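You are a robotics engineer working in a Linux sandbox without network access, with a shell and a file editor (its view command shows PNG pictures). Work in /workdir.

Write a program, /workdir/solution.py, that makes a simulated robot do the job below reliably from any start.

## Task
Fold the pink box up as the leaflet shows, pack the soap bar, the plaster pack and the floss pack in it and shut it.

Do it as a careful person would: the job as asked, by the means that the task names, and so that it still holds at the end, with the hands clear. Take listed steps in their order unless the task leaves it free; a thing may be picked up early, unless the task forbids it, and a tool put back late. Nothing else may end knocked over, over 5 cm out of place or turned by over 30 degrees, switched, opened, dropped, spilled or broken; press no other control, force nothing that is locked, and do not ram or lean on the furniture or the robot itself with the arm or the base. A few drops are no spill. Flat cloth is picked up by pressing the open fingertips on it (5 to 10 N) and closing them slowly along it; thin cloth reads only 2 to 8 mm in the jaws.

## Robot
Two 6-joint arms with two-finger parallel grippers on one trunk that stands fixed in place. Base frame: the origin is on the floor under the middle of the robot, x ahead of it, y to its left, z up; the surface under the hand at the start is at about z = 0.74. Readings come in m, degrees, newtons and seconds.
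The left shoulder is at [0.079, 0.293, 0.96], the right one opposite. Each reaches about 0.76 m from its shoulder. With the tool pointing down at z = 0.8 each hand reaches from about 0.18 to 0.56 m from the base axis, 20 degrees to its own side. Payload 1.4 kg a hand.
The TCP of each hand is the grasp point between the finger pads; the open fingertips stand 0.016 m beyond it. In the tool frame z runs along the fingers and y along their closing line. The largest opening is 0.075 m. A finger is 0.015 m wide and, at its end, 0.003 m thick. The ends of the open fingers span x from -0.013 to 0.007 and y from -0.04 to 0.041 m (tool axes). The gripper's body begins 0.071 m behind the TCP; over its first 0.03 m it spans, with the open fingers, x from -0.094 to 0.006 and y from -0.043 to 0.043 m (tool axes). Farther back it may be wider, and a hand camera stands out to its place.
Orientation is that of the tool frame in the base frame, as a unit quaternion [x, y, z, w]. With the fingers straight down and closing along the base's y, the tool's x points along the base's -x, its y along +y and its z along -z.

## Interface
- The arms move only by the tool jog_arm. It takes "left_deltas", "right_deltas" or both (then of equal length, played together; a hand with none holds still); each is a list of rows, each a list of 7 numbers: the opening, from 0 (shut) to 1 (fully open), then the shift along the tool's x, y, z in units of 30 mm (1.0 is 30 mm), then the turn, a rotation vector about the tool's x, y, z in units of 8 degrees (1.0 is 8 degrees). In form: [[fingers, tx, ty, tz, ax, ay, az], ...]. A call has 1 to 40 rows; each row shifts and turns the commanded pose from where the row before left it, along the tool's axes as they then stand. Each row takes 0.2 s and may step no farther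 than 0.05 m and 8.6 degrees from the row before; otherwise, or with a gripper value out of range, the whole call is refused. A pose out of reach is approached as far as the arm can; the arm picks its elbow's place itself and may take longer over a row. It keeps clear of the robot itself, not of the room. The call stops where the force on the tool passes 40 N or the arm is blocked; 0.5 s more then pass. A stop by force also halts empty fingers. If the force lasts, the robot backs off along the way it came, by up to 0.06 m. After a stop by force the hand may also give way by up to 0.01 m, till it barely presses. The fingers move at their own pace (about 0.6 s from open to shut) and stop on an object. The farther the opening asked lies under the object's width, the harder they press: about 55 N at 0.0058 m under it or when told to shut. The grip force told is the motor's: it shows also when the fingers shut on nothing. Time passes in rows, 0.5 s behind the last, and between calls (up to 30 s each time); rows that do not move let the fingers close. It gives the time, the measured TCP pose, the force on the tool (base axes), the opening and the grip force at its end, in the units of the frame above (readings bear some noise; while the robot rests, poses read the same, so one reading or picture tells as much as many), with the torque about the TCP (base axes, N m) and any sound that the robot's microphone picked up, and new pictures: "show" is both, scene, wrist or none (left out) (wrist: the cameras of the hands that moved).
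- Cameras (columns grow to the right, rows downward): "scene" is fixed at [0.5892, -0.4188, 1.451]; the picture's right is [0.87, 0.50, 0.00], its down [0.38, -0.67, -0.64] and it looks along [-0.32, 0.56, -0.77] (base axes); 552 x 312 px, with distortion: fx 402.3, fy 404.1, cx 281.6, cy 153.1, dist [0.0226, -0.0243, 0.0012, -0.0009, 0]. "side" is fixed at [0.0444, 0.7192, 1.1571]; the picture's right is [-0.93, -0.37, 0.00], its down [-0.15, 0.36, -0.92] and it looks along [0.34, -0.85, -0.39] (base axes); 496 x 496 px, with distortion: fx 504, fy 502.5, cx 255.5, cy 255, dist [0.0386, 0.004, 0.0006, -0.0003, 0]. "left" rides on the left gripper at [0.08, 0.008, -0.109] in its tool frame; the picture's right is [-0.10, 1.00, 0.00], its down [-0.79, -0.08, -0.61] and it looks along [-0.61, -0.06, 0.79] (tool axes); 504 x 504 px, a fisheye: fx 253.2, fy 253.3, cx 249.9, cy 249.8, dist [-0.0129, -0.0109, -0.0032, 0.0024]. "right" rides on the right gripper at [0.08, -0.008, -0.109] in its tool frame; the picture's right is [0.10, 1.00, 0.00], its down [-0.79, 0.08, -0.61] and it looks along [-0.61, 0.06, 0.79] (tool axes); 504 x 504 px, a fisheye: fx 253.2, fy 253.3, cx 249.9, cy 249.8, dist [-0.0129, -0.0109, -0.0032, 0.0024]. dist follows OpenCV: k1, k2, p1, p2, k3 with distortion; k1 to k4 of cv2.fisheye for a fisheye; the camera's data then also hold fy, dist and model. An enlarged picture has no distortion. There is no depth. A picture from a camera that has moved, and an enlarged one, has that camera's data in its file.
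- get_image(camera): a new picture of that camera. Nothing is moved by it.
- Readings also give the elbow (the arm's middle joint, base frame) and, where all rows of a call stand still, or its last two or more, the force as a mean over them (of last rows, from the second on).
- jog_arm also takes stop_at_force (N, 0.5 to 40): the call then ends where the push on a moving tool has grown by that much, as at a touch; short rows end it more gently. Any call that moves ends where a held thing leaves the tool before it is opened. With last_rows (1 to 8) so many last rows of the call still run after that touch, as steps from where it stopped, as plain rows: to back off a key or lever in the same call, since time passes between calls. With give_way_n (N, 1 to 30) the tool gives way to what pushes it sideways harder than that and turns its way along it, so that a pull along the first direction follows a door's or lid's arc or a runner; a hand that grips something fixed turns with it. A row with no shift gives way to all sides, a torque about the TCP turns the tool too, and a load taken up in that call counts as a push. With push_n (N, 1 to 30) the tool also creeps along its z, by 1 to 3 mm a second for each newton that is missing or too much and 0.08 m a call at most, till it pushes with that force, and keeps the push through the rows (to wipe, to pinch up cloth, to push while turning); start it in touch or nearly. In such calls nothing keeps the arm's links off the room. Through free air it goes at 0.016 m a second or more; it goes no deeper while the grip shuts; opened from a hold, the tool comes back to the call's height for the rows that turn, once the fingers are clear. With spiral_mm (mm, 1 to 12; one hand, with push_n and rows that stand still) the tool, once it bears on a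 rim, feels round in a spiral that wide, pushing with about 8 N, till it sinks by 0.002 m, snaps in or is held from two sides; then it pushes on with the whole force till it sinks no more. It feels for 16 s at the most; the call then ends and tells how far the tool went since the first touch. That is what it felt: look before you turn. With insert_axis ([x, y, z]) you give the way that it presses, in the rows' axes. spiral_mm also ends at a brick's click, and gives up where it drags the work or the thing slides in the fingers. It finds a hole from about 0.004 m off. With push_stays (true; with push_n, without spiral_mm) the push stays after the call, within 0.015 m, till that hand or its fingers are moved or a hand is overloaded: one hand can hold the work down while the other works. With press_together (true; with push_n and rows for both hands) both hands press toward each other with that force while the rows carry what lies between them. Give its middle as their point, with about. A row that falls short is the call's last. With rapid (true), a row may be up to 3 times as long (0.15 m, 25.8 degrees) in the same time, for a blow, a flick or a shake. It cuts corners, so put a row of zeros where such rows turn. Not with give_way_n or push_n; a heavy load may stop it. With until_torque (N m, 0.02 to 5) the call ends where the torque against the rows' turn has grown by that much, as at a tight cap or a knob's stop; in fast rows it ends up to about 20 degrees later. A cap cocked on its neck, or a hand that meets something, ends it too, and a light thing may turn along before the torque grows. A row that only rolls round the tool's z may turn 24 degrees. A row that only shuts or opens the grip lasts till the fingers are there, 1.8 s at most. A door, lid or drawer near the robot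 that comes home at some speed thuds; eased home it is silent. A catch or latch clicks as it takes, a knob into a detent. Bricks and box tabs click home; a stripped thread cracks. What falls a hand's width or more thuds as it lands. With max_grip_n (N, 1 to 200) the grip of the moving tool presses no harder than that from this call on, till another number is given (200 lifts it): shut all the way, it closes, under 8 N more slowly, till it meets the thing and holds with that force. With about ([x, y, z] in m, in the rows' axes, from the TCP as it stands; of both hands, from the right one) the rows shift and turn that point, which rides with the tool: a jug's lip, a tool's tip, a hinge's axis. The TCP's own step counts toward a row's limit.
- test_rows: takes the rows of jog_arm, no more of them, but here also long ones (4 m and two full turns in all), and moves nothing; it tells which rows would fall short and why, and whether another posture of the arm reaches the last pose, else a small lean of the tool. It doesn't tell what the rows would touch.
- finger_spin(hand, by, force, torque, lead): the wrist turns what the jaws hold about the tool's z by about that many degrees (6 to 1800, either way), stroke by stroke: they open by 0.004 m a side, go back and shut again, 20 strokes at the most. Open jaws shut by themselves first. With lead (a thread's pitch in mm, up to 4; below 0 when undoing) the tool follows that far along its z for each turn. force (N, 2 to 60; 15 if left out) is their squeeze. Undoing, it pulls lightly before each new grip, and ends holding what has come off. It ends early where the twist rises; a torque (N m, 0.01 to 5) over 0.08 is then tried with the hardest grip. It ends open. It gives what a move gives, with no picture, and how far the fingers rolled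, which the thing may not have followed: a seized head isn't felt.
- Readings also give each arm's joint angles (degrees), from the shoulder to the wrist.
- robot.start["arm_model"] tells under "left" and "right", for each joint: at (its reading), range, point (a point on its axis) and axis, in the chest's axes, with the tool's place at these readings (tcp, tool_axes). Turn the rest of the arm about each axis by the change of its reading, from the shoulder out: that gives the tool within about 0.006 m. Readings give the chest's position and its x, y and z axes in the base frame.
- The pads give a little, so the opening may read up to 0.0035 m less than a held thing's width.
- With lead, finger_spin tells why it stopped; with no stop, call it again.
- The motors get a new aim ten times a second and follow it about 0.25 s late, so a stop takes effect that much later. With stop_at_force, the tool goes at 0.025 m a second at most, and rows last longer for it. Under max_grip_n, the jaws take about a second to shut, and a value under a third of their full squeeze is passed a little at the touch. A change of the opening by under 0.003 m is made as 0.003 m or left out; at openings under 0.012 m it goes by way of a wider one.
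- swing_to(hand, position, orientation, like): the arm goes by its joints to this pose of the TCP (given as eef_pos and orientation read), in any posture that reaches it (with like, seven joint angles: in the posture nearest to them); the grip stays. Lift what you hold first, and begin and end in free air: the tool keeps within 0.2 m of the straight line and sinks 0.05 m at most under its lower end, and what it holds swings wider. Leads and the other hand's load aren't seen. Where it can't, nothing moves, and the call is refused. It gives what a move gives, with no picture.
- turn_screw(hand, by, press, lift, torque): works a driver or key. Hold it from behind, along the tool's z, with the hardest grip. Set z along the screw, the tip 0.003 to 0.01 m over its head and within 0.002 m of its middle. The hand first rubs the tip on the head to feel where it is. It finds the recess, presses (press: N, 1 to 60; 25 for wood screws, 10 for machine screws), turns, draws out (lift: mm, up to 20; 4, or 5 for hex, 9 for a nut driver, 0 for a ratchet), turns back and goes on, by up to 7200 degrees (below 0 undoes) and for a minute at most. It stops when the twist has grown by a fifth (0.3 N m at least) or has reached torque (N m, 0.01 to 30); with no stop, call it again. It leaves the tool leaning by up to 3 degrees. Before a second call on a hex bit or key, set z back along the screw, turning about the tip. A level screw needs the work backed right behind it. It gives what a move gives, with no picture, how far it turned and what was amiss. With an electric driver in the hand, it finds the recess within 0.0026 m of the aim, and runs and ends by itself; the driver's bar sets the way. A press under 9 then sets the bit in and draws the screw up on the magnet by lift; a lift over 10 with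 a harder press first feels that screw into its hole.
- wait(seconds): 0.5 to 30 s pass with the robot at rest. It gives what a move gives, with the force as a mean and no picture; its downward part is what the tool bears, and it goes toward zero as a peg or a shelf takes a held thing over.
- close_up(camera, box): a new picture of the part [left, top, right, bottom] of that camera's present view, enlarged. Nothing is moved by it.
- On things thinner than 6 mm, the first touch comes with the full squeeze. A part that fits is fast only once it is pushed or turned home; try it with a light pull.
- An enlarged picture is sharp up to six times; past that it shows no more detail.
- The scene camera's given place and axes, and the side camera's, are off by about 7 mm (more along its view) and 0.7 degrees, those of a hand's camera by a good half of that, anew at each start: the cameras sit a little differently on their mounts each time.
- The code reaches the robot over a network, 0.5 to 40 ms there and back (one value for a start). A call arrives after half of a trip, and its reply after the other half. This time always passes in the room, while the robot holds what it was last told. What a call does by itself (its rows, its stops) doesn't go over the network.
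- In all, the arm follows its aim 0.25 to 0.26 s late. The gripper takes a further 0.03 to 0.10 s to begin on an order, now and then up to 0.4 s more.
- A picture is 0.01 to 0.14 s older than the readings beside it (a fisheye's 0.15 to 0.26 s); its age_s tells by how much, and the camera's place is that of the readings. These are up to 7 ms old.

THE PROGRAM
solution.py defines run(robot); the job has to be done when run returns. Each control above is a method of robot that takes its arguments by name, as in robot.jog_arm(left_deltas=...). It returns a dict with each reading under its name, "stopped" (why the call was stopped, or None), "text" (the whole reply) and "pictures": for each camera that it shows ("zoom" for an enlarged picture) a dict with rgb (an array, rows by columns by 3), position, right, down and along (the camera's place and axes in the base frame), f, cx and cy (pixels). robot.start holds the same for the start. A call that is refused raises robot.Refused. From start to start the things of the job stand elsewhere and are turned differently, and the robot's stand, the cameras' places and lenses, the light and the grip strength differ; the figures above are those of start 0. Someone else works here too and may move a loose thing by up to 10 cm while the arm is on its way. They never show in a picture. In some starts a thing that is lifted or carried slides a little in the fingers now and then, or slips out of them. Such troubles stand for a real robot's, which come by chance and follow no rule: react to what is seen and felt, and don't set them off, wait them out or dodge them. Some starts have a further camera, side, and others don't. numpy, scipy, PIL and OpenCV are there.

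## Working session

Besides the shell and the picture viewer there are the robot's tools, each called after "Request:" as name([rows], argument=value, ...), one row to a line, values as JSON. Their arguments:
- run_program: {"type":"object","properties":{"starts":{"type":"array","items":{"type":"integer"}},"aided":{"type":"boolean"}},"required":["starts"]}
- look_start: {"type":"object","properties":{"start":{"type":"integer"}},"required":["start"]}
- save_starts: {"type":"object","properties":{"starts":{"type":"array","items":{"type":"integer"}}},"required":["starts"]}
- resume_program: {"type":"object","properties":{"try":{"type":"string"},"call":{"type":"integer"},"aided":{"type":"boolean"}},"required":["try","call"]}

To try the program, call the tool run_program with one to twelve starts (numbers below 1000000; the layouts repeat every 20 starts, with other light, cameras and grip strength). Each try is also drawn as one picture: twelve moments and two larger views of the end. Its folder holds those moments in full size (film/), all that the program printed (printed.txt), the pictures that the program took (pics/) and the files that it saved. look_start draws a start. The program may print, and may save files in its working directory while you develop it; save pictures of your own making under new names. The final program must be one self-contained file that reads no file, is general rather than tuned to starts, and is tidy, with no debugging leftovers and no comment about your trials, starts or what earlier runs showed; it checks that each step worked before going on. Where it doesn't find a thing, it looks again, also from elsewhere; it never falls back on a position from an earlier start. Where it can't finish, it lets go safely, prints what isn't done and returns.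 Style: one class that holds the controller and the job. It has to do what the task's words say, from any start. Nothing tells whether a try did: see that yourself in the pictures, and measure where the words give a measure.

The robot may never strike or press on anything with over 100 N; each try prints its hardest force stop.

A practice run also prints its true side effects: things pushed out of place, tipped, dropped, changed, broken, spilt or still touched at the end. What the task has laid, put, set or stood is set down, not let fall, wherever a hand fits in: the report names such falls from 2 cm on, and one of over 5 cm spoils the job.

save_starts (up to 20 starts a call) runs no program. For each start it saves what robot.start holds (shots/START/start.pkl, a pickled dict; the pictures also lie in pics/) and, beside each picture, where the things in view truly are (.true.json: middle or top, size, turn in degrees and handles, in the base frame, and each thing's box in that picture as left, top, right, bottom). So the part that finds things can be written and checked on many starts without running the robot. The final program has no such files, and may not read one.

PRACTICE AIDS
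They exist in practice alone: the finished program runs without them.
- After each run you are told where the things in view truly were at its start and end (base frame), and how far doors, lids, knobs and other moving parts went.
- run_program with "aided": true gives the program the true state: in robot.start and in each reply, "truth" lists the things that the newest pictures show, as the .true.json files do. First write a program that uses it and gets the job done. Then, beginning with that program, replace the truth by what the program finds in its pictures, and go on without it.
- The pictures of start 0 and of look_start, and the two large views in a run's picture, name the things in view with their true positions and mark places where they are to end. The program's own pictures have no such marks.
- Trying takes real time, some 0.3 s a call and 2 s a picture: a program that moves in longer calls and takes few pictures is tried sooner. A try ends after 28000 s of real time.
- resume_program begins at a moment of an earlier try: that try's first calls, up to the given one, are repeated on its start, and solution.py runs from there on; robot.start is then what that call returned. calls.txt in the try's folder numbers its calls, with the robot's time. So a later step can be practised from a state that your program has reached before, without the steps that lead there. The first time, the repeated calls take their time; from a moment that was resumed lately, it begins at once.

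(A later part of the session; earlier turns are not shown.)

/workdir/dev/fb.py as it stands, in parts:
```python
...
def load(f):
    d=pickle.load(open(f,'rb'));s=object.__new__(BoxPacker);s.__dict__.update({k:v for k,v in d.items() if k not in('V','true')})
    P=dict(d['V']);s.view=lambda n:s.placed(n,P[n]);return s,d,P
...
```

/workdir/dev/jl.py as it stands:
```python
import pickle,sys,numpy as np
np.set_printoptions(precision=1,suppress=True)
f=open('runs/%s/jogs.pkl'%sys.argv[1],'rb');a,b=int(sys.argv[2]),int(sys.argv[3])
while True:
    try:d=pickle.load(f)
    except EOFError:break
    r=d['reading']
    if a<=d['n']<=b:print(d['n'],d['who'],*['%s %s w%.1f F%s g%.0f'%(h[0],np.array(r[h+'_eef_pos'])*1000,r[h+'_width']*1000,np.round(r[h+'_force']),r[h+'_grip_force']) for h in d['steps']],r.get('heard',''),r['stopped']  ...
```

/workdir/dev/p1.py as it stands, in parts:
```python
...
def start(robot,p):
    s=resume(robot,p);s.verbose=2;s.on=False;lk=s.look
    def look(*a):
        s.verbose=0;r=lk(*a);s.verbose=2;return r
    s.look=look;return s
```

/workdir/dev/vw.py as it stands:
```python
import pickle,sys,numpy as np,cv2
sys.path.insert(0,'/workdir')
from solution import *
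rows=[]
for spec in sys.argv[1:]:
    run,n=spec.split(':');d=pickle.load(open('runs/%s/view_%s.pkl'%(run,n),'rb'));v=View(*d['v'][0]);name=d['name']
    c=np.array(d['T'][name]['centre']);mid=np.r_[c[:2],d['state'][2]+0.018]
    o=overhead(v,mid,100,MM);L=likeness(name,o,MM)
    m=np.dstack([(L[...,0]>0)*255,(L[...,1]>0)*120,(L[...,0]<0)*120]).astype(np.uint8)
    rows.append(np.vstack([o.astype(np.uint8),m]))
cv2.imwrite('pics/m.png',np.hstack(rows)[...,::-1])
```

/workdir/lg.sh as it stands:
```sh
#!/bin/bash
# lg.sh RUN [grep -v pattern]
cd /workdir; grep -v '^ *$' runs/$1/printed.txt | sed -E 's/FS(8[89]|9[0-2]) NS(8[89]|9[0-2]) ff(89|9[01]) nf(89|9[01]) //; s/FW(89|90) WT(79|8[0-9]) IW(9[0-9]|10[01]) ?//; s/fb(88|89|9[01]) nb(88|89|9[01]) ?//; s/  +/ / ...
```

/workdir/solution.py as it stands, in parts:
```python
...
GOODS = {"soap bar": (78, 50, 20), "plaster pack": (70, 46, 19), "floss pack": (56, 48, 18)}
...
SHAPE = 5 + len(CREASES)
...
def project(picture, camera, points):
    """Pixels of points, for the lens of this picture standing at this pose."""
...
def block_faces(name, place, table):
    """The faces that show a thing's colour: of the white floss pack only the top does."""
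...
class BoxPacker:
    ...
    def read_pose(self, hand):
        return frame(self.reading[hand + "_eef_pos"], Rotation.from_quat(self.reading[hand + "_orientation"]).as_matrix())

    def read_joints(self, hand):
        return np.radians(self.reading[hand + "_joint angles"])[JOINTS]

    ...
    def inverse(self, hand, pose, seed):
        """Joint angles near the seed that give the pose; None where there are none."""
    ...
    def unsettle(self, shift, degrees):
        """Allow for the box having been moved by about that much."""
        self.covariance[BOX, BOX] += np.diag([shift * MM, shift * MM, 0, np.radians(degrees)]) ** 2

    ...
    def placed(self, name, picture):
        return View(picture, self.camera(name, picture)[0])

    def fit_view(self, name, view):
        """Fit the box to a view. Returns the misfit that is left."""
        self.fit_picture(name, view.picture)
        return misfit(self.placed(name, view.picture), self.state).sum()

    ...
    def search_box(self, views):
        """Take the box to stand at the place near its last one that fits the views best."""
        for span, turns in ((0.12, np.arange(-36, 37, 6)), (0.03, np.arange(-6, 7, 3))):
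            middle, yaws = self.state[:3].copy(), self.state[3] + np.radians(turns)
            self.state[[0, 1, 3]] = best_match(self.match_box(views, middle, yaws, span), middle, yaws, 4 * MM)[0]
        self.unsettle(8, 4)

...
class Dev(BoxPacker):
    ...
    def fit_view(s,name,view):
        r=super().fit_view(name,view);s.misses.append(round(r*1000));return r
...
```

```bash
cd /workdir && for r in 077_start77 077_start76 077_start78 077_start73 077_start79 077_start74; do echo == $r; W=190 ./lg.sh $r | grep -v 'held thing' | awk '/CKPT sides/{exit} {print}' | grep -E 'start_fold|MISHAP|Mishap|pinch_lift:.*(force|blocked)|find_box' ; done; cat dev/lk.py
```

```text
== 077_start77
 look #75 right start_fold: m[3] err[-3. 0.3 0. ] 0.0 hand[-0.5 0.1 0.1]
131.9 #84 pinch_lift: R[104.8 -55.5 7.6] w62.4 g2 F[0 1 -1] box(326 -3 10.0 t0) FS9 stopped in row 4 (right hand): the force on the tool passed its limit at 40 N (the readings are from after
 look #92 right start_fold: m[238, 3] err[-2.5 0.8 0. ] 0.0 hand[0.1 0.2 -0.2]
142.1 #92 MISHAP Failed ['fold_sides', 'crease', 'crease', 'start_fold', 'look', 'look']: box(292 4 3.0 t0) FS6
Mishap: the box is not where it was.
 find_box #110 err[-3.1 1.6 0. ] 0.0
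 look #131 right start_fold: m[3] err[-1.3 0.8 0. ] -0.8 hand[0.7 0.1 0.5]
 look #150 right start_fold: m[3] err[-2.1 0. 0. ] -0.7 hand[0.3 -0.6 -0.1]
 look #220 right start_fold: m[1] err[-4.4 1.1 0. ] -0.4 hand[0.1 -0.1 -0.1]
359.0 #230 pinch_lift: R[-110.1 -55.7 9. ] w54.3 g0 F[2 2 4] box(369 -15 4.0 t0) FS79 NS10 ff-1 fb-1 stopped in row 4 (right hand): the force on the tool passed its limit at 40 N (the readin
 look #238 right start_fold: m[15] err[-5.4 1.3 0. ] -0.0 hand[-0.6 0. 0.2]
 look #261 right start_fold: m[17] err[-4.9 0.5 0. ] -0.3 hand[-0.2 -0.3 -0.1]
420.7 #269 pinch_lift: R[-105.4 -57.1 6.7] w65.1 g0 F[1 0 1] box(387 -15 6.0 t0) FS78 NS14 ff-1 fb-1 stopped in row 4 (right hand): the force on the tool passed its limit at 40 N (the readin
 look #277 right start_fold: m[26] err[-10.6 -4.1 0. ] -1.1 NS+20 hand[-1.5 -0.4 -0.4]
== 077_start76
111.2 #70 pinch_lift: R[111.1 -55.5 17.6] w39.4 g0 F[0 -1 1] box(353 19 18.0 t0) FS11 stopped in row 3 (right hand): the arm was blocked (hand on something outside); the commanded pose is no
 look #78 right start_fold: m[3] err[4.4 0.2 0. ] 0.5 hand[0.5 0.5 0.3]
145.8 #92 pinch_lift: R[106.5 -56.3 16.2] w36.2 g0 F[-1 -1 1] box(351 19 18.0 t0) FS16 stopped in row 3 (right hand): the arm was blocked (hand on something outside); the commanded pose is n
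 look #100 right start_fold: m[3] err[5.1 -0.1 0. ] 0.6 hand[0. 0.3 0.3]
 look #172 right start_fold: m[2] err[4.6 1.4 0. ] 0.1 hand[-0.1 -0.6 -0.2]
 look #189 right start_fold: m[15] err[-3.7 -3.9 0. ] -0.8 NS+22 hand[-2.7 -0.7 -0.9]
329.7 #215 MISHAP Failed ['fold_sides', 'crease', 'crease']: box(392 -25 6.0 t0) FS78 NS44 ff-1 fb-1
Mishap: the near side does not stay up.
 find_box #231 err[4.5 0.3 0. ] 0.2 NS+2
== 077_start78
 look #75 right start_fold: m[2] err[-6.7 -2.2 0. ] -0.3 hand[-0.9 -0.5 -0.3]
 look #96 right start_fold: m[3] err[-5. -1.5 0. ] -0.3 hand[-0.2 -0.4 -0.3]
 look #153 right start_fold: m[7] err[-8.4 -1.3 0. ] -0.3 hand[-0.2 -0.4 -0.4]
 look #174 right start_fold: m[5] err[-8.8 -0.4 0. ] -0.7 hand[-0.5 -0.1 -0.1]
291.3 #182 pinch_lift: R[-105.8 -56. 8.9] w51.6 g0 F[1 0 2] box(377 -22 1.0 t0) FS78 NS13 ff-1 fb-1 stopped in row 4 (right hand): the force on the tool passed its limit at 40 N (the reading
 look #190 right start_fold: m[58, 1] err[-7.7 -1.8 0. ] -0.5 hand[-0.4 -0.1 -0.4]
302.0 #190 MISHAP Failed ['fold_sides', 'crease', 'crease', 'start_fold', 'look', 'look']: box(396 -19 5.0 t0) FS78 NS10 ff-1 fb-1 FW1
Mishap: the box is not where it was.
 find_box #208 err[-6.8 0.5 0. ] -0.3 NS-3
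 look #245 right start_fold: m[4] err[-8. -1.5 0. ] -0.9 hand[-0.5 -0.1 0. ]
== 077_start73
 look #73 right start_fold: m[1] err[4.1 -6.2 0. ] -0.3 hand[1. 0.4 -0. ]
 look #95 right start_fold: m[1] err[3.1 -6.6 0. ] -1.3 hand[-0. -0.1 0.3]
 look #113 right start_fold: m[10] err[-4.3 -15.6 0. ] -1.6 NS+25 hand[-2.9 -0.7 -1. ]
235.0 #148 MISHAP Failed ['fold_sides', 'crease', 'crease']: box(466 -169 24.0 t0) NS12
Mishap: the near side does not stay up.
 find_box #164 err[4. -5.8 0. ] -1.4
 look #187 right start_fold: m[0] err[3.1 -7.3 0. ] -0.9 hand[0.1 -0.2 0.4]
326.8 #203 MISHAP Failed ['fold_sides', 'crease', 'crease', 'overfold', 'travel', 'raised', 'leaning']: box(470 -167 24.0 t0) NS21
Mishap: the right arm cannot reach [0.394, -0.273, 0.861].
Mishap: the right arm cannot reach [0.408, -0.284, 0.941].
Mishap: the right arm cannot reach [0.415, -0.3, 0.94].
Mishap: the right arm cannot reach [0.415, -0.299, 0.94].
== 077_start79
 look #75 right start_fold: m[1] err[-1.7 -4.4 0. ] -1.2 hand[-0.4 -0. 0.3]
 look #98 right start_fold: m[2] err[-1.2 -4.6 0. ] -1.1 hand[-0.1 -0.4 0. ]
 look #119 right start_fold: m[1] err[-0.4 -4.5 0. ] -1.2 hand[0.2 -0.3 -0.2]
 look #195 right start_fold: m[3] err[-5.9 -6.1 0. ] -1.5 hand[-0.9 -0.2 -0.3]
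315.0 #205 pinch_lift: R[-104.8 -54.9 10.5] w60.9 g0 F[0 1 0] box(366 -37 8.0 t0) FS79 NS10 ff-1 fb-1 stopped in row 5 (right hand): the force on the tool passed its limit at 40 N (the readi
 look #213 right start_fold: m[2] err[-5.7 -6.8 0. ] -1.3 hand[-0.6 0.2 0.2]
 look #233 right start_fold: m[1] err[-7.1 -7. 0. ] -1.8 hand[-0.9 0. -0.1]
== 077_start74
 look #75 right start_fold: m[2] err[-3.4 -1.5 0. ] -0.3 hand[-0.5 0. 0.1]
 look #90 right start_fold: m[3] err[-1.6 -0.9 0. ] -0.8 hand[0.8 -0.5 -0. ]
 look #111 right start_fold: m[2] err[-3.4 -0.7 0. ] 0.0 hand[-0.7 0.1 -0.3]
 look #171 right start_fold: m[1] err[-4. -1.3 0. ] -0.5 FS+2 hand[-0.7 -0.9 -0.5]
 look #192 right start_fold: m[1] err[-3.7 -1.9 0. ] 0.1 FS+2 hand[-0.8 -0.5 -0.5]
import pickle,sys,numpy as np,cv2
sys.path.insert(0,'/workdir')
from solution import *
np.set_printoptions(precision=1,suppress=True)
out=[]
for spec in sys.argv[1:]:
    run,n=spec.split(':');d=pickle.load(open('runs/%s/look_%03d.pkl'%(run,int(n)),'rb'));s=object.__new__(BoxPacker);s.__dict__.update(d);s.state=d['after'];h=d['name']
    v=s.placed(h,d['picture']);im=d['picture']['rgb'].copy()
    for name,pose in panel_poses(s.state)[0].items():
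        for u in project(v.picture,v.camera,carry(pose,RIMS[name][0])):cv2.circle(im,tuple(int(round(x)) for x in u),0,(0,255,0),-1)
    print(spec,h,'tips',s.fingertip(h,1),s.fingertip(h,-1),'box',d['true'][:2]*1000,np.degrees(d['true'][3]).round(),{SHORT[k]:int(np.degrees(d['true'][FOLD[k]])) for k in SHORT if abs(d['true'][FOLD[k]])>.03},np.degrees(s.joints[h]))
    out.append(im[40:400,40:464])
cv2.imwrite('pics/m.png',np.hstack(out)[...,::-1])
```

```bash
cd /workdir && cat > /tmp/uf.py <<'E'
import pickle,glob,re,sys,numpy as np
sys.path.insert(0,'/workdir')
from solution import *
np.set_printoptions(precision=1,suppress=True,linewidth=200)
res=[]
for run in sorted(glob.glob('runs/077_*')):
    who={int(m[1]):m[2] for m in re.finditer(r'look #(\d+) \w+ (\w+)',open(run+'/printed.txt').read())}
    for n,w in who.items():
        if w!='start_fold':continue
        d=pickle.load(open('%s/look_%03d.pkl'%(run,n),'rb'));row=[]
        for u,srch in (((0,0),0),((8,3),0),((0,0),1)):
            s=object.__new__(BoxPacker);s.__dict__.update(d);s.state=d['state'].copy();s.covariance=d['covariance'].copy();s.unsettle(*u);h=d['name']
            v=s.placed(h,d['picture'])
            if srch:s.search_box([v])
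            m=s.fit_view(h,v);e=np.degrees(s.state[5:SHAPE]-d['true'][5:]);row+=[m*1000,np.abs(e).max()]
        res.append(row)
        if max(row[1::2])>3.5:print(run,n,np.array(row))
res=np.array(res);print(len(res));print(np.percentile(res,[50,90,97,100],axis=0))
E
time python3 /tmp/uf.py
```

```text
runs/077_start60 361 [8.2 4.  8.2 4.  8.2 4. ]
runs/077_start60 381 [8.5 6.8 8.5 6.9 8.5 6.9]
runs/077_start60 572 [0.6 2.1 0.6 2.1 1.9 4.6]
runs/077_start64 327 [6.  3.9 6.  3.9 6.  3.8]
runs/077_start64 346 [6.  6.8 6.  6.8 6.  6.8]
runs/077_start64 458 [30.3  5.4 30.4  5.4 30.4  5.4]
runs/077_start64 477 [30.   5.4 30.   5.4 30.   5.4]
runs/077_start64 518 [0.2 4.2 0.3 4.2 0.3 4.2]
runs/077_start64 538 [0.4 4.2 0.4 4.2 0.4 4.2]
runs/077_start64 597 [0.4 4.1 0.4 4.1 0.4 4.1]
runs/077_start64 618 [0.3 4.1 0.3 4.1 0.3 4.1]
runs/077_start65 323 [7.4 3.6 7.4 3.6 7.4 3.6]
runs/077_start65 342 [7.8 5.4 7.8 5.5 7.8 5.4]
runs/077_start65 584 [22.   3.4 22.   3.6 21.9  3.6]
runs/077_start69 312 [15.4  4.4 15.4  4.4 15.4  4.4]
runs/077_start69 333 [15.5  7.9 15.5  7.9 15.5  7.9]
runs/077_start69 433 [22.8  3.8 22.9  3.8 22.8  3.8]
runs/077_start69 454 [25.7  3.8 25.7  3.8 25.7  3.8]
runs/077_start72 318 [5.6 3.8 5.6 3.9 5.6 3.9]
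runs/077_start72 339 [5.6 6.1 5.6 6.1 5.6 6.1]
runs/077_start72 605 [17.   5.9 16.9  5.7 16.9  5.7]
runs/077_start72 628 [15.5  3.8 15.5  3.8 15.5  3.8]
runs/077_start73 113 [10.2 25.4  0.9  0.7  0.9  0.8]
runs/077_start74 319 [6.2 5.4 6.2 5.4 6.2 5.4]
runs/077_start74 339 [6.3 6.6 6.3 6.6 6.3 6.6]
runs/077_start74 449 [0.7 4.8 0.7 4.8 0.7 4.8]
runs/077_start74 472 [0.8 4.7 0.9 4.7 0.9 4.7]
runs/077_start74 513 [0.2 3.6 0.2 2.9 0.2 2.8]
runs/077_start75 339 [8.2 4.4 8.2 4.4 8.2 4.4]
runs/077_start75 360 [8.7 5.7 8.7 5.8 8.6 5.7]
runs/077_start75 379 [8.6 8.  8.6 8.  8.6 8. ]
runs/077_start75 548 [1.1 3.9 1.  4.1 1.  4.3]
runs/077_start76 189 [14.5 22.   1.5  1.3  1.5  1.3]
runs/077_start76 390 [8.  4.3 8.  4.3 8.  4.3]
runs/077_start76 410 [8.5 6.7 8.5 6.7 8.5 6.7]
runs/077_start76 433 [ 8.6  9.9  8.6 10.   8.6 10. ]
runs/077_start76 538 [9.6 6.1 9.6 6.1 9.6 6.1]
runs/077_start76 559 [10.   6.1 10.   6.1 10.   6.1]
runs/077_start76 599 [0.2 5.5 0.2 5.5 0.2 5.5]
runs/077_start76 620 [0.1 5.4 0.1 5.4 0.1 5.4]
runs/077_start76 683 [0.2 5.6 0.2 5.6 0.2 5.6]
runs/077_start76 704 [0.2 5.6 0.2 5.6 0.2 5.6]
runs/077_start77 92 [238.3   3.1 228.7   7.    3.1   0. ]
runs/077_start77 277 [25.6 19.8 18.1  1.3 18.1  1.3]
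runs/077_start77 447 [9.  6.9 9.  6.9 9.  6.9]
runs/077_start77 685 [10.9 16.7 10.9 16.7 11.  16.7]
runs/077_start77 706 [ 9.6 15.6  9.5 15.6  9.6 15.6]
runs/077_start78 190 [58.1  4.4  0.8  1.3  0.8  1.3]
runs/077_start78 354 [7.7 5.8 7.7 5.8 7.7 5.8]
runs/077_start78 375 [8.3 7.2 8.3 7.1 8.3 7.1]
runs/077_start78 486 [0.3 5.  0.3 5.  0.3 5. ]
runs/077_start78 507 [0.3 4.9 0.3 4.9 0.3 4.9]
runs/077_start78 544 [0.3 4.2 0.3 4.2 0.3 4.2]
runs/077_start78 564 [0.2 4.2 0.2 4.2 0.2 4.2]
runs/077_start78 625 [23.5 10.  23.6 10.  23.6 10. ]
runs/077_start78 644 [20.2  7.  20.2  7.  20.2  7. ]
runs/077_start79 362 [8.5 4.7 8.5 4.7 8.5 4.7]
runs/077_start79 383 [9.4 7.7 9.4 7.7 9.4 7.7]
runs/077_start79 488 [0.3 3.8 0.3 3.8 0.3 3.8]
runs/077_start79 511 [0.3 3.8 0.3 3.8 0.3 3.8]
runs/077_start79 633 [7.6 7.5 7.5 7.4 7.3 6.7]
runs/077_start79 656 [22.3  5.2 22.3  5.2 22.3  5.2]
152
[[  2.5   2.1   2.4   2.1   2.3   2.1]
 [ 19.    6.8  17.    6.6  16.7   6.1]
 [ 30.1  12.6  27.7   8.   24.6   8. ]
 [238.3  25.4 228.7  16.7  44.5  16.7]]
real	1m43.411s
user	1m43.067s
sys	0m0.281s
```

```bash
cd /workdir && W=200 ./lg.sh 077_start77 | grep -E 'look #(685|706)'; ls shots | tr '\n' ' '; python3 - <<'E'
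import json,glob,numpy as np
np.set_printoptions(precision=3,suppress=True,linewidth=200)
for n in range(20):
    T={}
    for f in glob.glob('shots/%d/**/*.true.json'%n,recursive=True):
        d=json.load(open(f));d=d if isinstance(d,list) else d.get('things',d)
        for t in d:T[t['name']]=t
    if n==0:print([k for k in T]);print({k:v for k,v in T.items() if 'leaf' in k})
    o=''
    for k,t in T.items():
        if k in('soap bar','plaster pack','floss pack') or 'leaf' in k:o+=' %s(%.0f %.0f %.0f)'%(k[:5],*(np.array(t.get('centre',t.get('top',[0,0,0]))[:2])*1000),t.get('yaw',0))
    print(n,o)
E
```

```text
 look #685 left start_fold: m[11] err[-5. 0.4 0. ] -0.1 fb-2 fw+17 hand[-0.7 0.1 -0.3]
 look #706 left start_fold: m[10] err[-4.4 0.6 0. ] -0.5 fb-2 fw+16 hand[-0.6 0.2 -0.3]
0 1 10 11 12 13 14 15 16 17 18 19 2 3 4 5 6 7 8 9 ['pink box', 'soap bar', 'pink box inside', 'plaster pack', 'floss pack', 'pink box right lid wing', 'pink box lid', 'pink box back wall', 'pink box right back ear', 'pink box lid flap', 'pink box left lid wing', 'pink box left back ear', 'pink box wall top', 'pink box front wall', 'pink box inner wall', 'pink box right side']
{}
0  soap (489 173 87) plast(505 -13 -90) floss(500 -121 -112)
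1  soap (501 209 -96) plast(493 -46 -54) floss(444 -157 -81)
2  soap (504 48 -94) plast(500 -296 111) floss(489 -121 -79)
3  soap (502 144 -87) plast(475 -45 -83) floss(430 -157 -116)
4  soap (652 114 -86) plast(661 0 -90) floss(661 -110 -88)
5  soap (549 208 98) plast(529 59 -75) floss(548 -97 -102)
6  soap (502 191 -96) plast(505 39 -98) floss(453 -120 -66)
7  soap (498 164 -96) plast(497 64 -101) floss(455 -178 -124)
8  soap (600 198 -83) plast(589 36 -93) floss(520 -118 55)
9  soap (602 194 -98) plast(596 64 -96) floss(607 -34 -93)
10  soap (549 44 -102) plast(561 -100 -90) floss(492 -272 1)
11  soap (650 125 -75) plast(661 -50 -90) floss(617 -254 51)
12  soap (505 155 -89) plast(479 58 -95) floss(494 -128 -88)
13  soap (650 18 -101) plast(644 134 22) floss(633 -109 -99)
14  soap (496 18 -110) plast(500 -128 -101) floss(496 -240 -105)
15  soap (649 71 -92) plast(625 -111 -117) floss(577 -261 -77)
16  soap (552 71 -108) plast(556 -90 -88) floss(468 -211 -110)
17  soap (502 74 -99) plast(510 -26 -94) floss(470 -231 -68)
18  soap (553 132 -90) plast(556 4 -99) floss(537 -106 -109)
19  soap (499 205 111) plast(512 72 -91) floss(508 -44 -74)
```

```bash
cd /workdir && W=230 ./lg.sh 077_start77 | grep -v 'held thing' | awk '/CKPT front/{p=1} p' | grep -vE '^ look' | head -50; cat dev/top.py | head -30
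```

```text
786.3 #508 CKPT front: box(355 -16 3.0 t0) fb93 nb92 nw1
 shift to [340. -75. 2.]
809.5 #526 shifted: box(344 -72 2.0 t0) fb93 nb92 nw1
912.8 #587 creased flap: box(342 -78 2.0 t0) fb93 nb92 nw1 FL61
1018.5 #650 creased far wing: box(343 -78 2.0 t0) fb93 nb92 fw91 nw1 FL60
 shift to [360. -75. -4.]
1037.1 #664 shifted: box(363 -73 -3.0 t0) fb93 nb92 fw91 nw1 FL60
1148.9 #731 creased near wing: box(363 -74 -4.0 t0) fb93 nb92 fw91 nw92 FL60
1148.9 #731 CKPT lid: box(363 -74 -4.0 t0) fb93 nb92 fw91 nw92 FL60
 shift to [340. -40. 0.]
1167.4 #745 shifted: box(346 -40 0.0 t0) fb93 nb92 fw91 nw92 FL60
1229.6 #773 CKPT back: box(346 -39 0.0 t0) fb93 nb92 BW41 fw91 nw92 FL60
 sight #777 grasp False sc0.82 plas(526 -13 -90) true(528 -15 749 -87 t0)
 sight #780 grasp True sc0.83 plas(525 -13 -88) true(528 -15 749 -87 t0)
 sight #792 grasp True sc0.82 plas(525 -13 -87) true(528 -15 749 -87 t0)
 sight #805 grasp True sc0.83 plas(525 -13 -87) true(528 -15 749 -87 t0)
 sight #816 grasp True sc0.83 plas(525 -14 -87) true(528 -15 749 -87 t0)
 sight #828 grasp True sc0.83 plas(525 -14 -87) true(528 -15 749 -87 t0)
 sight #839 grasp True sc0.81 plas(525 -13 -86) true(528 -15 749 -87 t0)
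 sight #852 grasp True sc0.82 plas(526 -14 -90) true(528 -15 749 -87 t0)
 sight #862 grasp True sc0.81 plas(527 -13 -89) true(528 -15 749 -87 t0)
 sight #865 grasp True sc0.82 plas(524 -13 -85) true(528 -15 749 -87 t0)
1338.3 #875 MISHAP Failed ['pack', 'pack_good']: box(346 -39 0.0 t0) fb93 nb92 BW41 fw91 nw92 FL60
Mishap: the plaster pack cannot be packed.
 find_box #891 err[-0. 2.4 0. ] -0.6 fb-2 FW+3 BW+6 fw+14 FL-8
 sight #894 grasp True sc0.83 plas(527 -11 -87) true(528 -15 749 -87 t0)
 sight #907 grasp True sc0.83 plas(527 -12 -88) true(528 -15 749 -87 t0)
 sight #918 grasp True sc0.84 plas(527 -12 -87) true(528 -15 749 -87 t0)
 sight #930 grasp True sc0.84 plas(527 -12 -87) true(528 -15 749 -87 t0)
 sight #943 grasp True sc0.83 plas(527 -12 -87) true(528 -15 749 -87 t0)
 sight #954 grasp True sc0.83 plas(527 -12 -87) true(528 -15 749 -87 t0)
 sight #966 grasp True sc0.83 plas(527 -12 -87) true(528 -15 749 -87 t0)
 sight #978 grasp True sc0.83 plas(527 -12 -87) true(528 -15 749 -87 t0)
 sight #988 grasp True sc0.83 plas(527 -13 -85) true(528 -15 749 -87 t0)
 sight #1001 grasp True sc0.84 plas(528 -11 -89) true(528 -15 749 -87 t0)
1486.3 #1011 MISHAP Failed ['pack', 'pack_good']: box(346 -39 0.0 t0) fb93 nb92 BW41 fw91 nw92 FL60
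Mishap: the plaster pack cannot be packed.
 find_box #1027 err[0.9 1.9 0. ] -0.5 fb-2 FW+4 BW+8 LID-5 fw+11 FL-4
 sight #1030 grasp True sc0.84 plas(528 -12 -87) true(528 -15 749 -87 t0)
 sight #1041 grasp True sc0.84 plas(528 -11 -87) true(528 -15 749 -87 t0)
 sight #1052 grasp True sc0.84 plas(528 -11 -87) true(528 -15 749 -87 t0)
 sight #1062 grasp True sc0.84 plas(528 -10 -87) true(528 -15 749 -87 t0)
 sight #1075 grasp True sc0.84 plas(528 -11 -87) true(528 -15 749 -87 t0)
 sight #1085 grasp True sc0.84 plas(529 -10 -87) true(528 -15 749 -87 t0)
 sight #1098 grasp True sc0.84 plas(528 -10 -87) true(528 -15 749 -87 t0)
 sight #1111 grasp True sc0.84 plas(528 -10 -87) true(528 -15 749 -87 t0)
 sight #1123 grasp True sc0.84 plas(529 -9 -87) true(528 -15 749 -87 t0)
 sight #1134 grasp True sc0.84 plas(529 -9 -87) true(528 -15 749 -87 t0)
1632.5 #1142 MISHAP Failed ['pack', 'pack_good']: box(346 -39 0.0 t0) fb93 nb92 BW41 fw91 nw92 FL60
Mishap: the plaster pack cannot be packed.
import sys,pickle,numpy as np,cv2
sys.path.insert(0,'/workdir')
import solution as S
def top(p,z=0.74,res=0.002):
    xs=np.arange(0.85,0.05,-res);ys=np.arange(0.6,-0.6,-res);X,Y=np.meshgrid(xs,ys,indexing='ij')
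    P=np.stack([X,Y,0*X+z],-1);c=S.given_camera(p);u=S.project(p,c,P).astype(np.float32)
    im=cv2.remap(p['rgb'],u[...,0],u[...,1],cv2.INTER_LINEAR);im[((P-c[:3,3])@c[:3,2])<0.02]=0
    for x in np.arange(0.1,0.85,0.1):r=int((0.85-x)/res);im[r,::4]=(0,255,255);cv2.putText(im,'%.1f'%x,(0,r),0,0.35,(255,255,0))
    for y in np.arange(-0.5,0.6,0.1):r=int((0.6-y)/res);im[::4,r]=(0,255,255)
    im[::2,int(0.6/res)]=(255,0,0)
    return im
if __name__=='__main__':
    ims=[]
    for n in sys.argv[1:]:
        st=pickle.load(open(f'/workdir/shots/{n}/start.pkl','rb'));im=top(st['pictures']['scene']);cv2.putText(im,n,(30,20),0,0.7,(255,255,0),2);ims.append(im)
    while len(ims)%3:ims.append(ims[0]*0)
    cv2.imwrite('/workdir/pics/m.png',np.vstack([np.hstack(ims[i:i+3]) for i in range(0,len(ims),3)])[...,::-1])
```

```bash
cd /workdir && python3 - <<'E'
import pickle,numpy as np,cv2,sys
sys.path.insert(0,'/workdir')
from solution import *
d=pickle.load(open('runs/077_start77/look_780.pkl','rb'))
a=d['picture']['rgb']
st=pickle.load(open('shots/17/start.pkl','rb'));b=st['pictures']['scene']['rgb']
b=cv2.resize(b,(891,504))
cv2.imwrite('pics/m.png',np.hstack([a,b])[...,::-1])
E
python3 dev/jl.py 077_start77 774 792
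```

```text
774 park l [294.6 360.9 978.7] w27.3 F[-1.  1.  0.] g0  
775 go_over r [506.9 -25.8 832.7] w75.1 F[-0.  1.  1.] g0  
778 go_over r [525.8 -15.5 831.1] w75.1 F[-1.  0.  0.] g0  
781 grasp r [527.1 -15.2 793.1] w69.1 F[-2. -1. -1.] g0  
782 grasp r [527.1 -14.7 792.6] w68.9 F[ 1. -0.  1.] g0  
783 grasp r [526.3 -14.8 791.4] w68.9 F[-4. -2.  1.] g0  
784 grasp r [527.9 -12.6 787.2] w68.9 F[-1.  0.  4.] g0  
785 grasp r [525.6 -12.2 782.6] w68.6 F[0. 1. 6.] g0  
786 grasp r [523.9 -12.4 779.1] w68.6 F[-4. -1.  5.] g0  
787 grasp r [523.5 -12.4 776.8] w68.6 F[-3.  0.  7.] g0  
788 jaws r [523.4 -12.4 776.8] w68.6 F[-4. -0.  6.] g0  
789 grasp r [522.1 -11.2 848. ] w69.1 F[-2. -0. -1.] g0  
790 go_over r [527.4 -16.3 834.6] w75.1 F[-4. -2.  1.] g0  
```

View /workdir/pics/m.png

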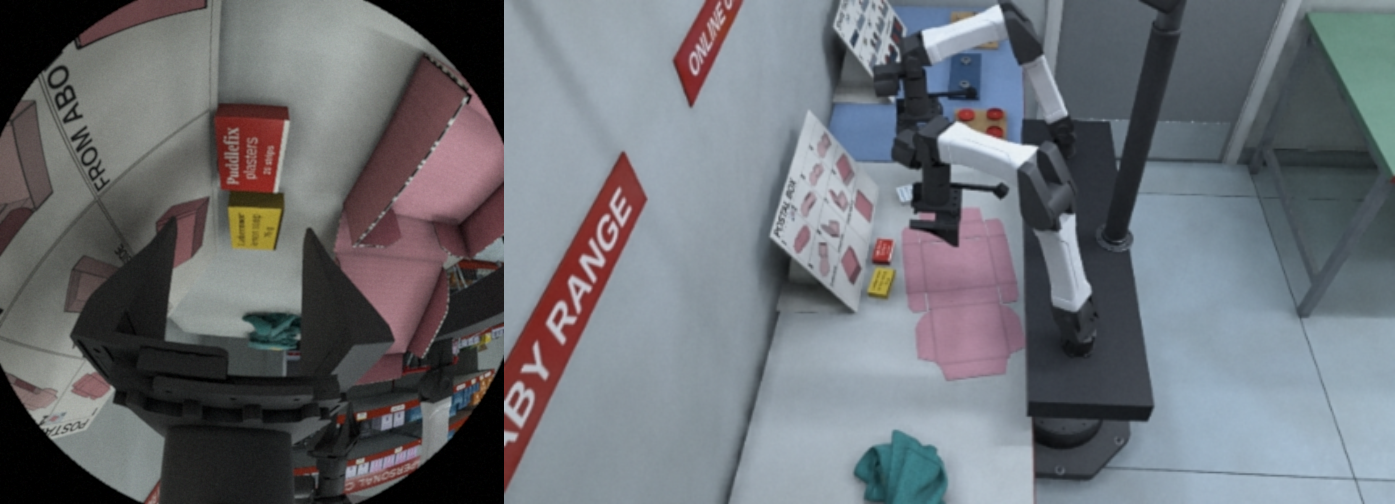

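```bash
cd /workdir && cat > /tmp/js.py <<'E'
import pickle,glob,sys,numpy as np
sys.path.insert(0,'/workdir')
from solution import *
np.set_printoptions(precision=2,suppress=True,linewidth=220)
run=sys.argv[1];a,b=int(sys.argv[2]),int(sys.argv[3])
d=pickle.load(open(sorted(glob.glob('runs/%s/look_*.pkl'%run))[0],'rb'));s=object.__new__(BoxPacker);s.__dict__.update(d)
f=open('runs/%s/jogs.pkl'%run,'rb');prev={}
while True:
    try:d=pickle.load(f)
    except EOFError:break
    s.reading=d['reading']
    for h in d['steps']:
        q=s.inverse(h,s.read_pose(h),s.read_joints(h));c=s.inverse(h,d['steps'][h][-1][0],s.read_joints(h))
        if q is None or c is None:continue
        if a<=d['n']<=b:print(d['n'],d['who'],h[0],'el%.0f'%np.degrees(q[2]),'dcmd',np.degrees(c-prev[h][0]),'dq',np.degrees(q-prev[h][1]),'lag',np.degrees(c-q),(d['steps'][h][-1][0]-s.read_pose(h))[:3,3]*1000)
        prev[h]=c,q
E
W=200 ./lg.sh 077_start60 | grep -v 'held thing' | awk '/CKPT back/{p=1} p' | head -14; python3 /tmp/js.py 077_start60 722 765
```

```text
1139.4 #721 CKPT back: box(343 -44 -1.0 t0) fb94 nb92 BW41 fw91 nw92 FL60
 look #725 right grasp: m[10] err[8.1 4.8 0. ] 0.9 FW+3 hand[2.1 2.7 2.8]
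 sight #725 grasp True sc0.65 plas(504 -10 -83) true(505 -13 749 -90 t0)
 look #739 right grasp: m[7] err[15. 4.8 0. ] 1.8 FW+2 hand[-0.4 -2.2 -2.5]
 look #743 left look_down: m[17] err[14.9 4.5 0. ] 1.5 FW+2 hand[1.5 0.3 1.2]
 look #746 left look_down: m[0] err[14.6 4.7 0. ] 1.6 FW+2 hand[1.5 -0.1 0.4]
 look #750 right look_down: m[0] err[14.4 4.8 0. ] 1.6 FW+3 hand[2.2 1. 1.8]
 look #753 right look_down: m[1] err[14.3 4.8 0. ] 1.6 FW+2 hand[0.8 -0.5 -1.2]
 sight #754 grasp False sc2.44 plas(516 -6 -83) true(488 -15 763 -84 t90)
 look #757 left grasp: m[3] err[13.7 5.1 0. ] 1.5 FW+3 hand[3.8 0.6 2.2]
 look #761 left look_down: m[17] err[13.7 5.2 0. ] 1.5 FW+2 LID-2 hand[0.6 -0.1 0.8]
 look #764 left look_down: m[0] err[13.6 5.2 0. ] 1.5 FW+3 LID-2 hand[0.8 -0.3 0.2]
 look #768 right look_down: m[0] err[13.5 5.3 0. ] 1.5 FW+3 LID-2 hand[1.5 0.7 1.5]
 look #771 right look_down: m[1] err[13.5 5.2 0. ] 1.5 FW+3 LID-2 hand[0.4 -0.8 -0.9]
722 park l el109 dcmd [ 18.99 -54.36   5.35   9.36  58.68 -10.16] dq [ 18.85 -53.68   4.54   9.67  58.76  -9.84] lag [ 0.19 -0.2   0.38 -0.37  0.19 -0.03] [ 0.01 -0.22 -0.83]
723 go_over r el29 dcmd [ -4.95  46.14 -83.84  46.55   8.17  -8.61] dq [ -4.72  46.28 -83.02  47.16   8.64  -8.46] lag [-0.17 -0.6  -0.54 -0.85 -0.05 -0.03] [7.07 2.39 7.62]
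726 grasp r el43 dcmd [ 0.23 -1.99 13.8  -9.06 -0.98 -6.82] dq [  0.15  -3.78  13.55 -10.1   -1.1   -6.84] lag [-0.1   1.18 -0.3   0.19  0.07 -0.01] [-1.9  -2.33 -8.97]
727 grasp r el46 dcmd [-0.1  -0.59  2.54 -1.91 -0.01 -0.1 ] dq [-0.07  0.06  2.89 -1.19 -0.02 -0.13] lag [-0.12  0.53 -0.65 -0.53  0.09  0.02] [ 4.03  0.74 -1.77]
728 grasp r el37 dcmd [ 0.01  2.78 -6.57  3.79  0.    0.01] dq [ 0.03  4.07 -8.88  4.5   0.14  0.09] lag [-0.15 -0.76  1.66 -1.24 -0.06 -0.06] [ 0.69 -0.98 -0.6 ]
729 grasp r el42 dcmd [-0.01 -1.85  3.51 -1.66 -0.   -0.01] dq [-0.1  -2.2   5.35 -2.6  -0.06 -0.11] lag [-0.06 -0.41 -0.19 -0.29  0.    0.04] [3.24 1.27 4.37]
730 grasp r el44 dcmd [ 0.15  1.38  2.99 -4.63 -0.07  0.04] dq [ 0.06  0.22  1.35 -4.84  0.84  0.09] lag [ 0.03  0.74  1.45 -0.08 -0.91 -0.01] [ -9.71  -2.08 -12.6 ]
731 grasp r el49 dcmd [ 0.08 -1.99  5.36 -3.4   0.01  0.09] dq [-0.01 -1.1   5.24 -3.11 -0.14 -0.01] lag [ 0.12 -0.16  1.57 -0.37 -0.77  0.09] [-7.11 -0.18 -5.3 ]
732 grasp r el49 dcmd [ 0.3   0.14 -0.37  0.13  0.02  0.31] dq [ 0.42 -0.01  0.13 -0.09 -0.05  0.33] lag [-0.   -0.    1.07 -0.15 -0.69  0.07] [-5.41 -0.77 -4.44]
733 grasp r el49 dcmd [-0.14  0.42 -1.04  0.68 -0.01 -0.15] dq [-0.09  0.23 -0.35  0.63  0.04 -0.09] lag [-0.06  0.18  0.37 -0.1  -0.75  0.01] [-2.76  0.37 -3.  ]
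734 jaws r el48 dcmd [-0.  0. -0. -0.  0. -0.] dq [-0.05  0.25 -0.42  0.45 -0.88  0.09] lag [-0.01 -0.07  0.8  -0.55  0.14 -0.09] [-1.06 -1.23 -2.9 ]
735 jaws r el49 dcmd [ 0.    0.01 -0.01  0.    0.    0.  ] dq [ 0.17 -0.84  1.12  2.28 -0.88  0.89] lag [-0.19  0.78 -0.34 -2.82  1.02 -0.98] [12.74  1.67 -5.8 ]
736 grasp r el39 dcmd [ 0.08 -4.2  -9.17 15.89 -1.04  0.85] dq [ -0.07  -2.53 -10.19  13.36  -0.04  -0.03] lag [-0.03 -0.9   0.68 -0.3   0.03 -0.1 ] [ 0.63 -0.06  4.54]
737 go_over r el34 dcmd [-0.48  3.05 -5.15 -0.26  1.02 -1.29] dq [-0.25  2.19 -5.18 -0.06  0.8  -1.36] lag [-0.27 -0.03  0.72 -0.49  0.24 -0.04] [ 1.02 -3.04 -2.96]
740 park r el107 dcmd [-40.14 -70.14  72.49   3.92  14.62  10.7 ] dq [-40.42 -69.94  73.08   3.03  14.74  10.78] lag [ 0.01 -0.23  0.13  0.4   0.12 -0.11] [-2.25  0.06  0.61]
741 look_down l el91 dcmd [ 22.64  17.68 -19.09  -5.57   6.12  67.4 ] dq [ 22.52  16.93 -18.18  -5.79   5.94  67.17] lag [ 0.31  0.55 -0.54 -0.14  0.37  0.19] [ 2.72 -1.58 -0.59]
744 look_down l el56 dcmd [ 26.77  24.14 -35.1   12.93   3.86  26.14] dq [ 27.07  24.26 -35.25  12.59   3.96  26.13] lag [ 0.01  0.43 -0.38  0.2   0.27  0.21] [ 0.9  -0.03 -1.43]
747 park l el109 dcmd [-49.39 -41.73  54.13  -7.2  -10.05 -93.53] dq [-49.32 -41.17  53.38  -6.65  -9.41 -93.15] lag [-0.05 -0.13  0.37 -0.35 -0.37 -0.17] [ 0.05 -0.78 -1.31]
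748 look_down r el87 dcmd [ 22.16  17.61 -19.64  -5.02   6.04  66.74] dq [ 21.99  17.43 -19.64  -4.5    5.87  66.19] lag [ 0.18 -0.05  0.13 -0.12  0.28  0.44] [-0.09  0.5  -0.32]
751 look_down r el62 dcmd [ 26.33  17.67 -25.25   4.28   3.73  25.94] dq [ 26.39  17.61 -25.35   4.49   3.46  26.13] lag [ 0.12  0.01  0.24 -0.34  0.55  0.24] [ 0.97 -0.07 -1.23]
754 park r el107 dcmd [-48.54 -35.45  45.16   0.67  -9.91 -92.82] dq [-48.3  -35.16  45.23   0.    -9.11 -92.25] lag [-0.12 -0.28  0.17  0.32 -0.24 -0.33] [-1.99  0.44  0.42]
755 go_over l el35 dcmd [ 41.91  73.42 -76.81  -7.48 -11.71   5.6 ] dq [ 41.93  71.95 -73.79  -9.27 -12.02   5.48] lag [-0.08  1.34 -2.65  1.44 -0.06 -0.05] [ 1.78 -0.47  0.06]
758 park l el109 dcmd [-41.81 -73.36  76.76   7.59  11.75  -5.54] dq [-41.83 -72.12  73.9    9.24  11.7   -5.62] lag [-0.06  0.09  0.21 -0.21 -0.01  0.03] [-0.06  0.19 -1.28]
759 look_down l el91 dcmd [ 22.71  17.67 -19.13  -5.64   6.15  67.4 ] dq [ 22.45  17.2  -18.46  -5.75   6.03  67.33] lag [ 0.21  0.56 -0.47 -0.1   0.1   0.1 ] [ 2.26 -1.59 -0.97]
762 look_down l el56 dcmd [ 26.71  24.1  -35.06  12.87   3.94  26.23] dq [ 27.    23.82 -34.57  12.38   3.8   26.07] lag [-0.08  0.84 -0.96  0.39  0.23  0.26] [ 2.25 -0.52 -1.81]
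765 park l el109 dcmd [-49.38 -41.67  54.08  -7.2  -10.11 -93.59] dq [-49.54 -40.37  52.62  -6.43  -9.46 -93.51] lag [ 0.08 -0.46  0.51 -0.39 -0.42  0.18] [-0.5  -1.73 -0.65]
```

```bash
cd /workdir && grep -h 'sight #' runs/077_*/printed.txt runs/068_*/printed.txt runs/067_*/printed.txt | awk '{print $3,$5,$6}' | sed -E 's/\(.*//' | python3 -c "
import sys,collections,numpy as np
D=collections.defaultdict(list)
for l in sys.stdin:
    a,b,c=l.split();D[a,c].append(float(b[2:]))
for k in sorted(D):print(k,len(D[k]),np.sort(D[k])[:12])
"; python3 dev/vw.py 077_start60:725 077_start60:739 077_start60:757
```

```text
('bring_within_reach', 'flos') 11 [0.73 0.77 0.8  0.8  0.8  0.82 0.82 0.84 0.87 0.94 2.62]
('bring_within_reach', 'plas') 33 [0.74 0.76 0.79 0.79 0.81 0.81 0.82 0.82 0.82 0.82 0.84 0.86]
('bring_within_reach', 'soap') 26 [0.87 0.87 0.88 0.88 0.89 0.91 0.91 0.91 0.91 0.92 0.92 0.92]
('grasp', 'flos') 37 [0.78 0.79 0.8  0.82 0.83 0.86 0.88 0.89 0.9  0.91 0.91 0.92]
('grasp', 'plas') 79 [0.65 0.77 0.81 0.81 0.82 0.82 0.82 0.82 0.82 0.83 0.83 0.83]
('grasp', 'soap') 28 [0.9  0.9  0.91 0.91 0.91 0.91 0.91 0.91 0.91 0.92 0.92 0.92]
('make_room', 'flos') 26 [0.73 0.76 0.77 0.77 0.77 0.78 0.81 0.85 0.85 0.85 0.85 0.85]
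('make_room', 'plas') 14 [0.78 0.78 0.8  0.81 0.82 0.82 0.82 0.83 0.84 0.85 0.85 0.87]
('make_room', 'soap') 11 [0.77 0.8  0.86 0.87 0.88 0.89 0.9  0.91 0.92 0.93 0.93]
('pack_good', 'plas') 1 [0.92]
('put_in', 'flos') 26 [0.67 0.68 0.68 0.69 0.7  0.7  0.7  0.71 0.74 0.75 0.75 0.75]
('put_in', 'plas') 28 [0.39 0.72 0.78 0.78 0.78 0.79 0.81 0.81 0.81 0.84 0.84 0.85]
('put_in', 'soap') 26 [0.9  0.91 0.91 0.92 0.92 0.92 0.92 0.92 0.92 0.93 0.93 0.93]
```

View /workdir/pics/m.png

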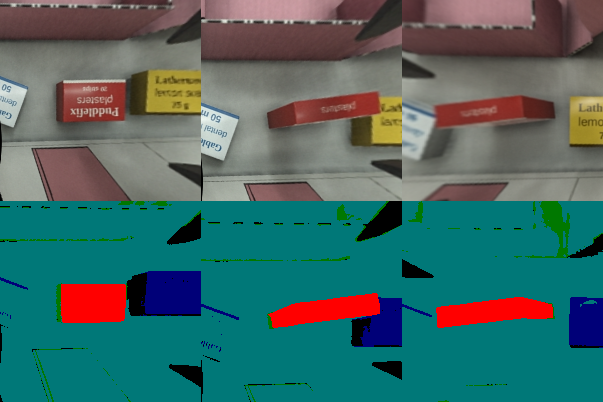

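```bash
cd /workdir && cat dev/vw.py; python3 - <<'E'
import pickle,glob,sys
sys.path.insert(0,'/workdir')
from solution import *
np.set_printoptions(precision=3,suppress=True,linewidth=220)
for r in sorted(glob.glob('runs/077_*')):
    f=sorted(glob.glob(r+'/view_*.pkl'))[0];T=pickle.load(open(f,'rb'))['T']
    print(r,[(k[:4],T[k].get('size')) for k in GOODS if k in T])
d=pickle.load(open('runs/077_start60/view_725.pkl','rb'));p,c=d['v'][0]
print(c,p['age_s'] if 'age_s' in p else '',d['T']['plaster pack'])
im=p['rgb'].copy();t=d['T']['plaster pack']
for f in block_faces('plaster pack',(*t['centre'][:2],np.radians(t['yaw'])),.74):cv2.polylines(im,[np.round(project(p,c,f)).astype(np.int32)],True,(0,255,0))
cv2.imwrite('pics/m.png',cv2.resize(im[50:350,100:400],(750,750))[...,::-1])
E
```

```text
import pickle,sys,numpy as np,cv2
sys.path.insert(0,'/workdir')
from solution import *
rows=[]
for spec in sys.argv[1:]:
    run,n=spec.split(':');d=pickle.load(open('runs/%s/view_%s.pkl'%(run,n),'rb'));v=View(*d['v'][0]);name=d['name']
    c=np.array(d['T'][name]['centre']);mid=np.r_[c[:2],d['state'][2]+0.018]
    o=overhead(v,mid,100,MM);L=likeness(name,o,MM)
    m=np.dstack([(L[...,0]>0)*255,(L[...,1]>0)*120,(L[...,0]<0)*120]).astype(np.uint8)
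    rows.append(np.vstack([o.astype(np.uint8),m]))
cv2.imwrite('pics/m.png',np.hstack(rows)[...,::-1])
runs/077_start60 [('soap', [0.078, 0.05, 0.02]), ('plas', [0.07, 0.046, 0.019]), ('flos', [0.056, 0.048, 0.018])]
runs/077_start64 [('soap', [0.078, 0.05, 0.02]), ('plas', [0.07, 0.046, 0.019]), ('flos', [0.056, 0.048, 0.018])]
runs/077_start65 [('soap', [0.078, 0.05, 0.02]), ('plas', [0.07, 0.046, 0.019]), ('flos', [0.056, 0.048, 0.018])]
runs/077_start69 [('soap', [0.078, 0.05, 0.02]), ('plas', [0.07, 0.046, 0.019]), ('flos', [0.056, 0.048, 0.018])]
runs/077_start72 [('soap', [0.078, 0.05, 0.02]), ('plas', [0.07, 0.046, 0.019]), ('flos', [0.056, 0.048, 0.018])]
runs/077_start73 [('soap', [0.078, 0.05, 0.02]), ('plas', [0.07, 0.046, 0.019]), ('flos', [0.056, 0.048, 0.018])]
runs/077_start74 [('soap', [0.078, 0.05, 0.02]), ('plas', [0.07, 0.046, 0.019]), ('flos', [0.056, 0.048, 0.018])]
runs/077_start75 [('soap', [0.078, 0.05, 0.02]), ('plas', [0.07, 0.046, 0.019]), ('flos', [0.056, 0.048, 0.018])]
runs/077_start76 [('soap', [0.078, 0.05, 0.02]), ('plas', [0.07, 0.046, 0.019]), ('flos', [0.056, 0.048, 0.018])]
runs/077_start77 [('soap', [0.078, 0.05, 0.02]), ('plas', [0.07, 0.046, 0.019]), ('flos', [0.056, 0.048, 0.018])]
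runs/077_start78 [('soap', [0.078, 0.05, 0.02]), ('plas', [0.07, 0.046, 0.019]), ('flos', [0.056, 0.048, 0.018])]
runs/077_start79 [('soap', [0.078, 0.05, 0.02]), ('plas', [0.07, 0.046, 0.019]), ('flos', [0.056, 0.048, 0.018])]
[[-0.994 -0.087 -0.072  0.525]
 [-0.107  0.52   0.848 -0.114]
 [-0.036  0.85  -0.526  0.898]
 [ 0.     0.     0.     1.   ]] 0.207 {'name': 'plaster pack', 'centre': [0.505, -0.013, 0.749], 'size': [0.07, 0.046, 0.019], 'yaw': -90.0, 'tilt': 0, 'foot_top_z': [0.74, 0.759]}
```

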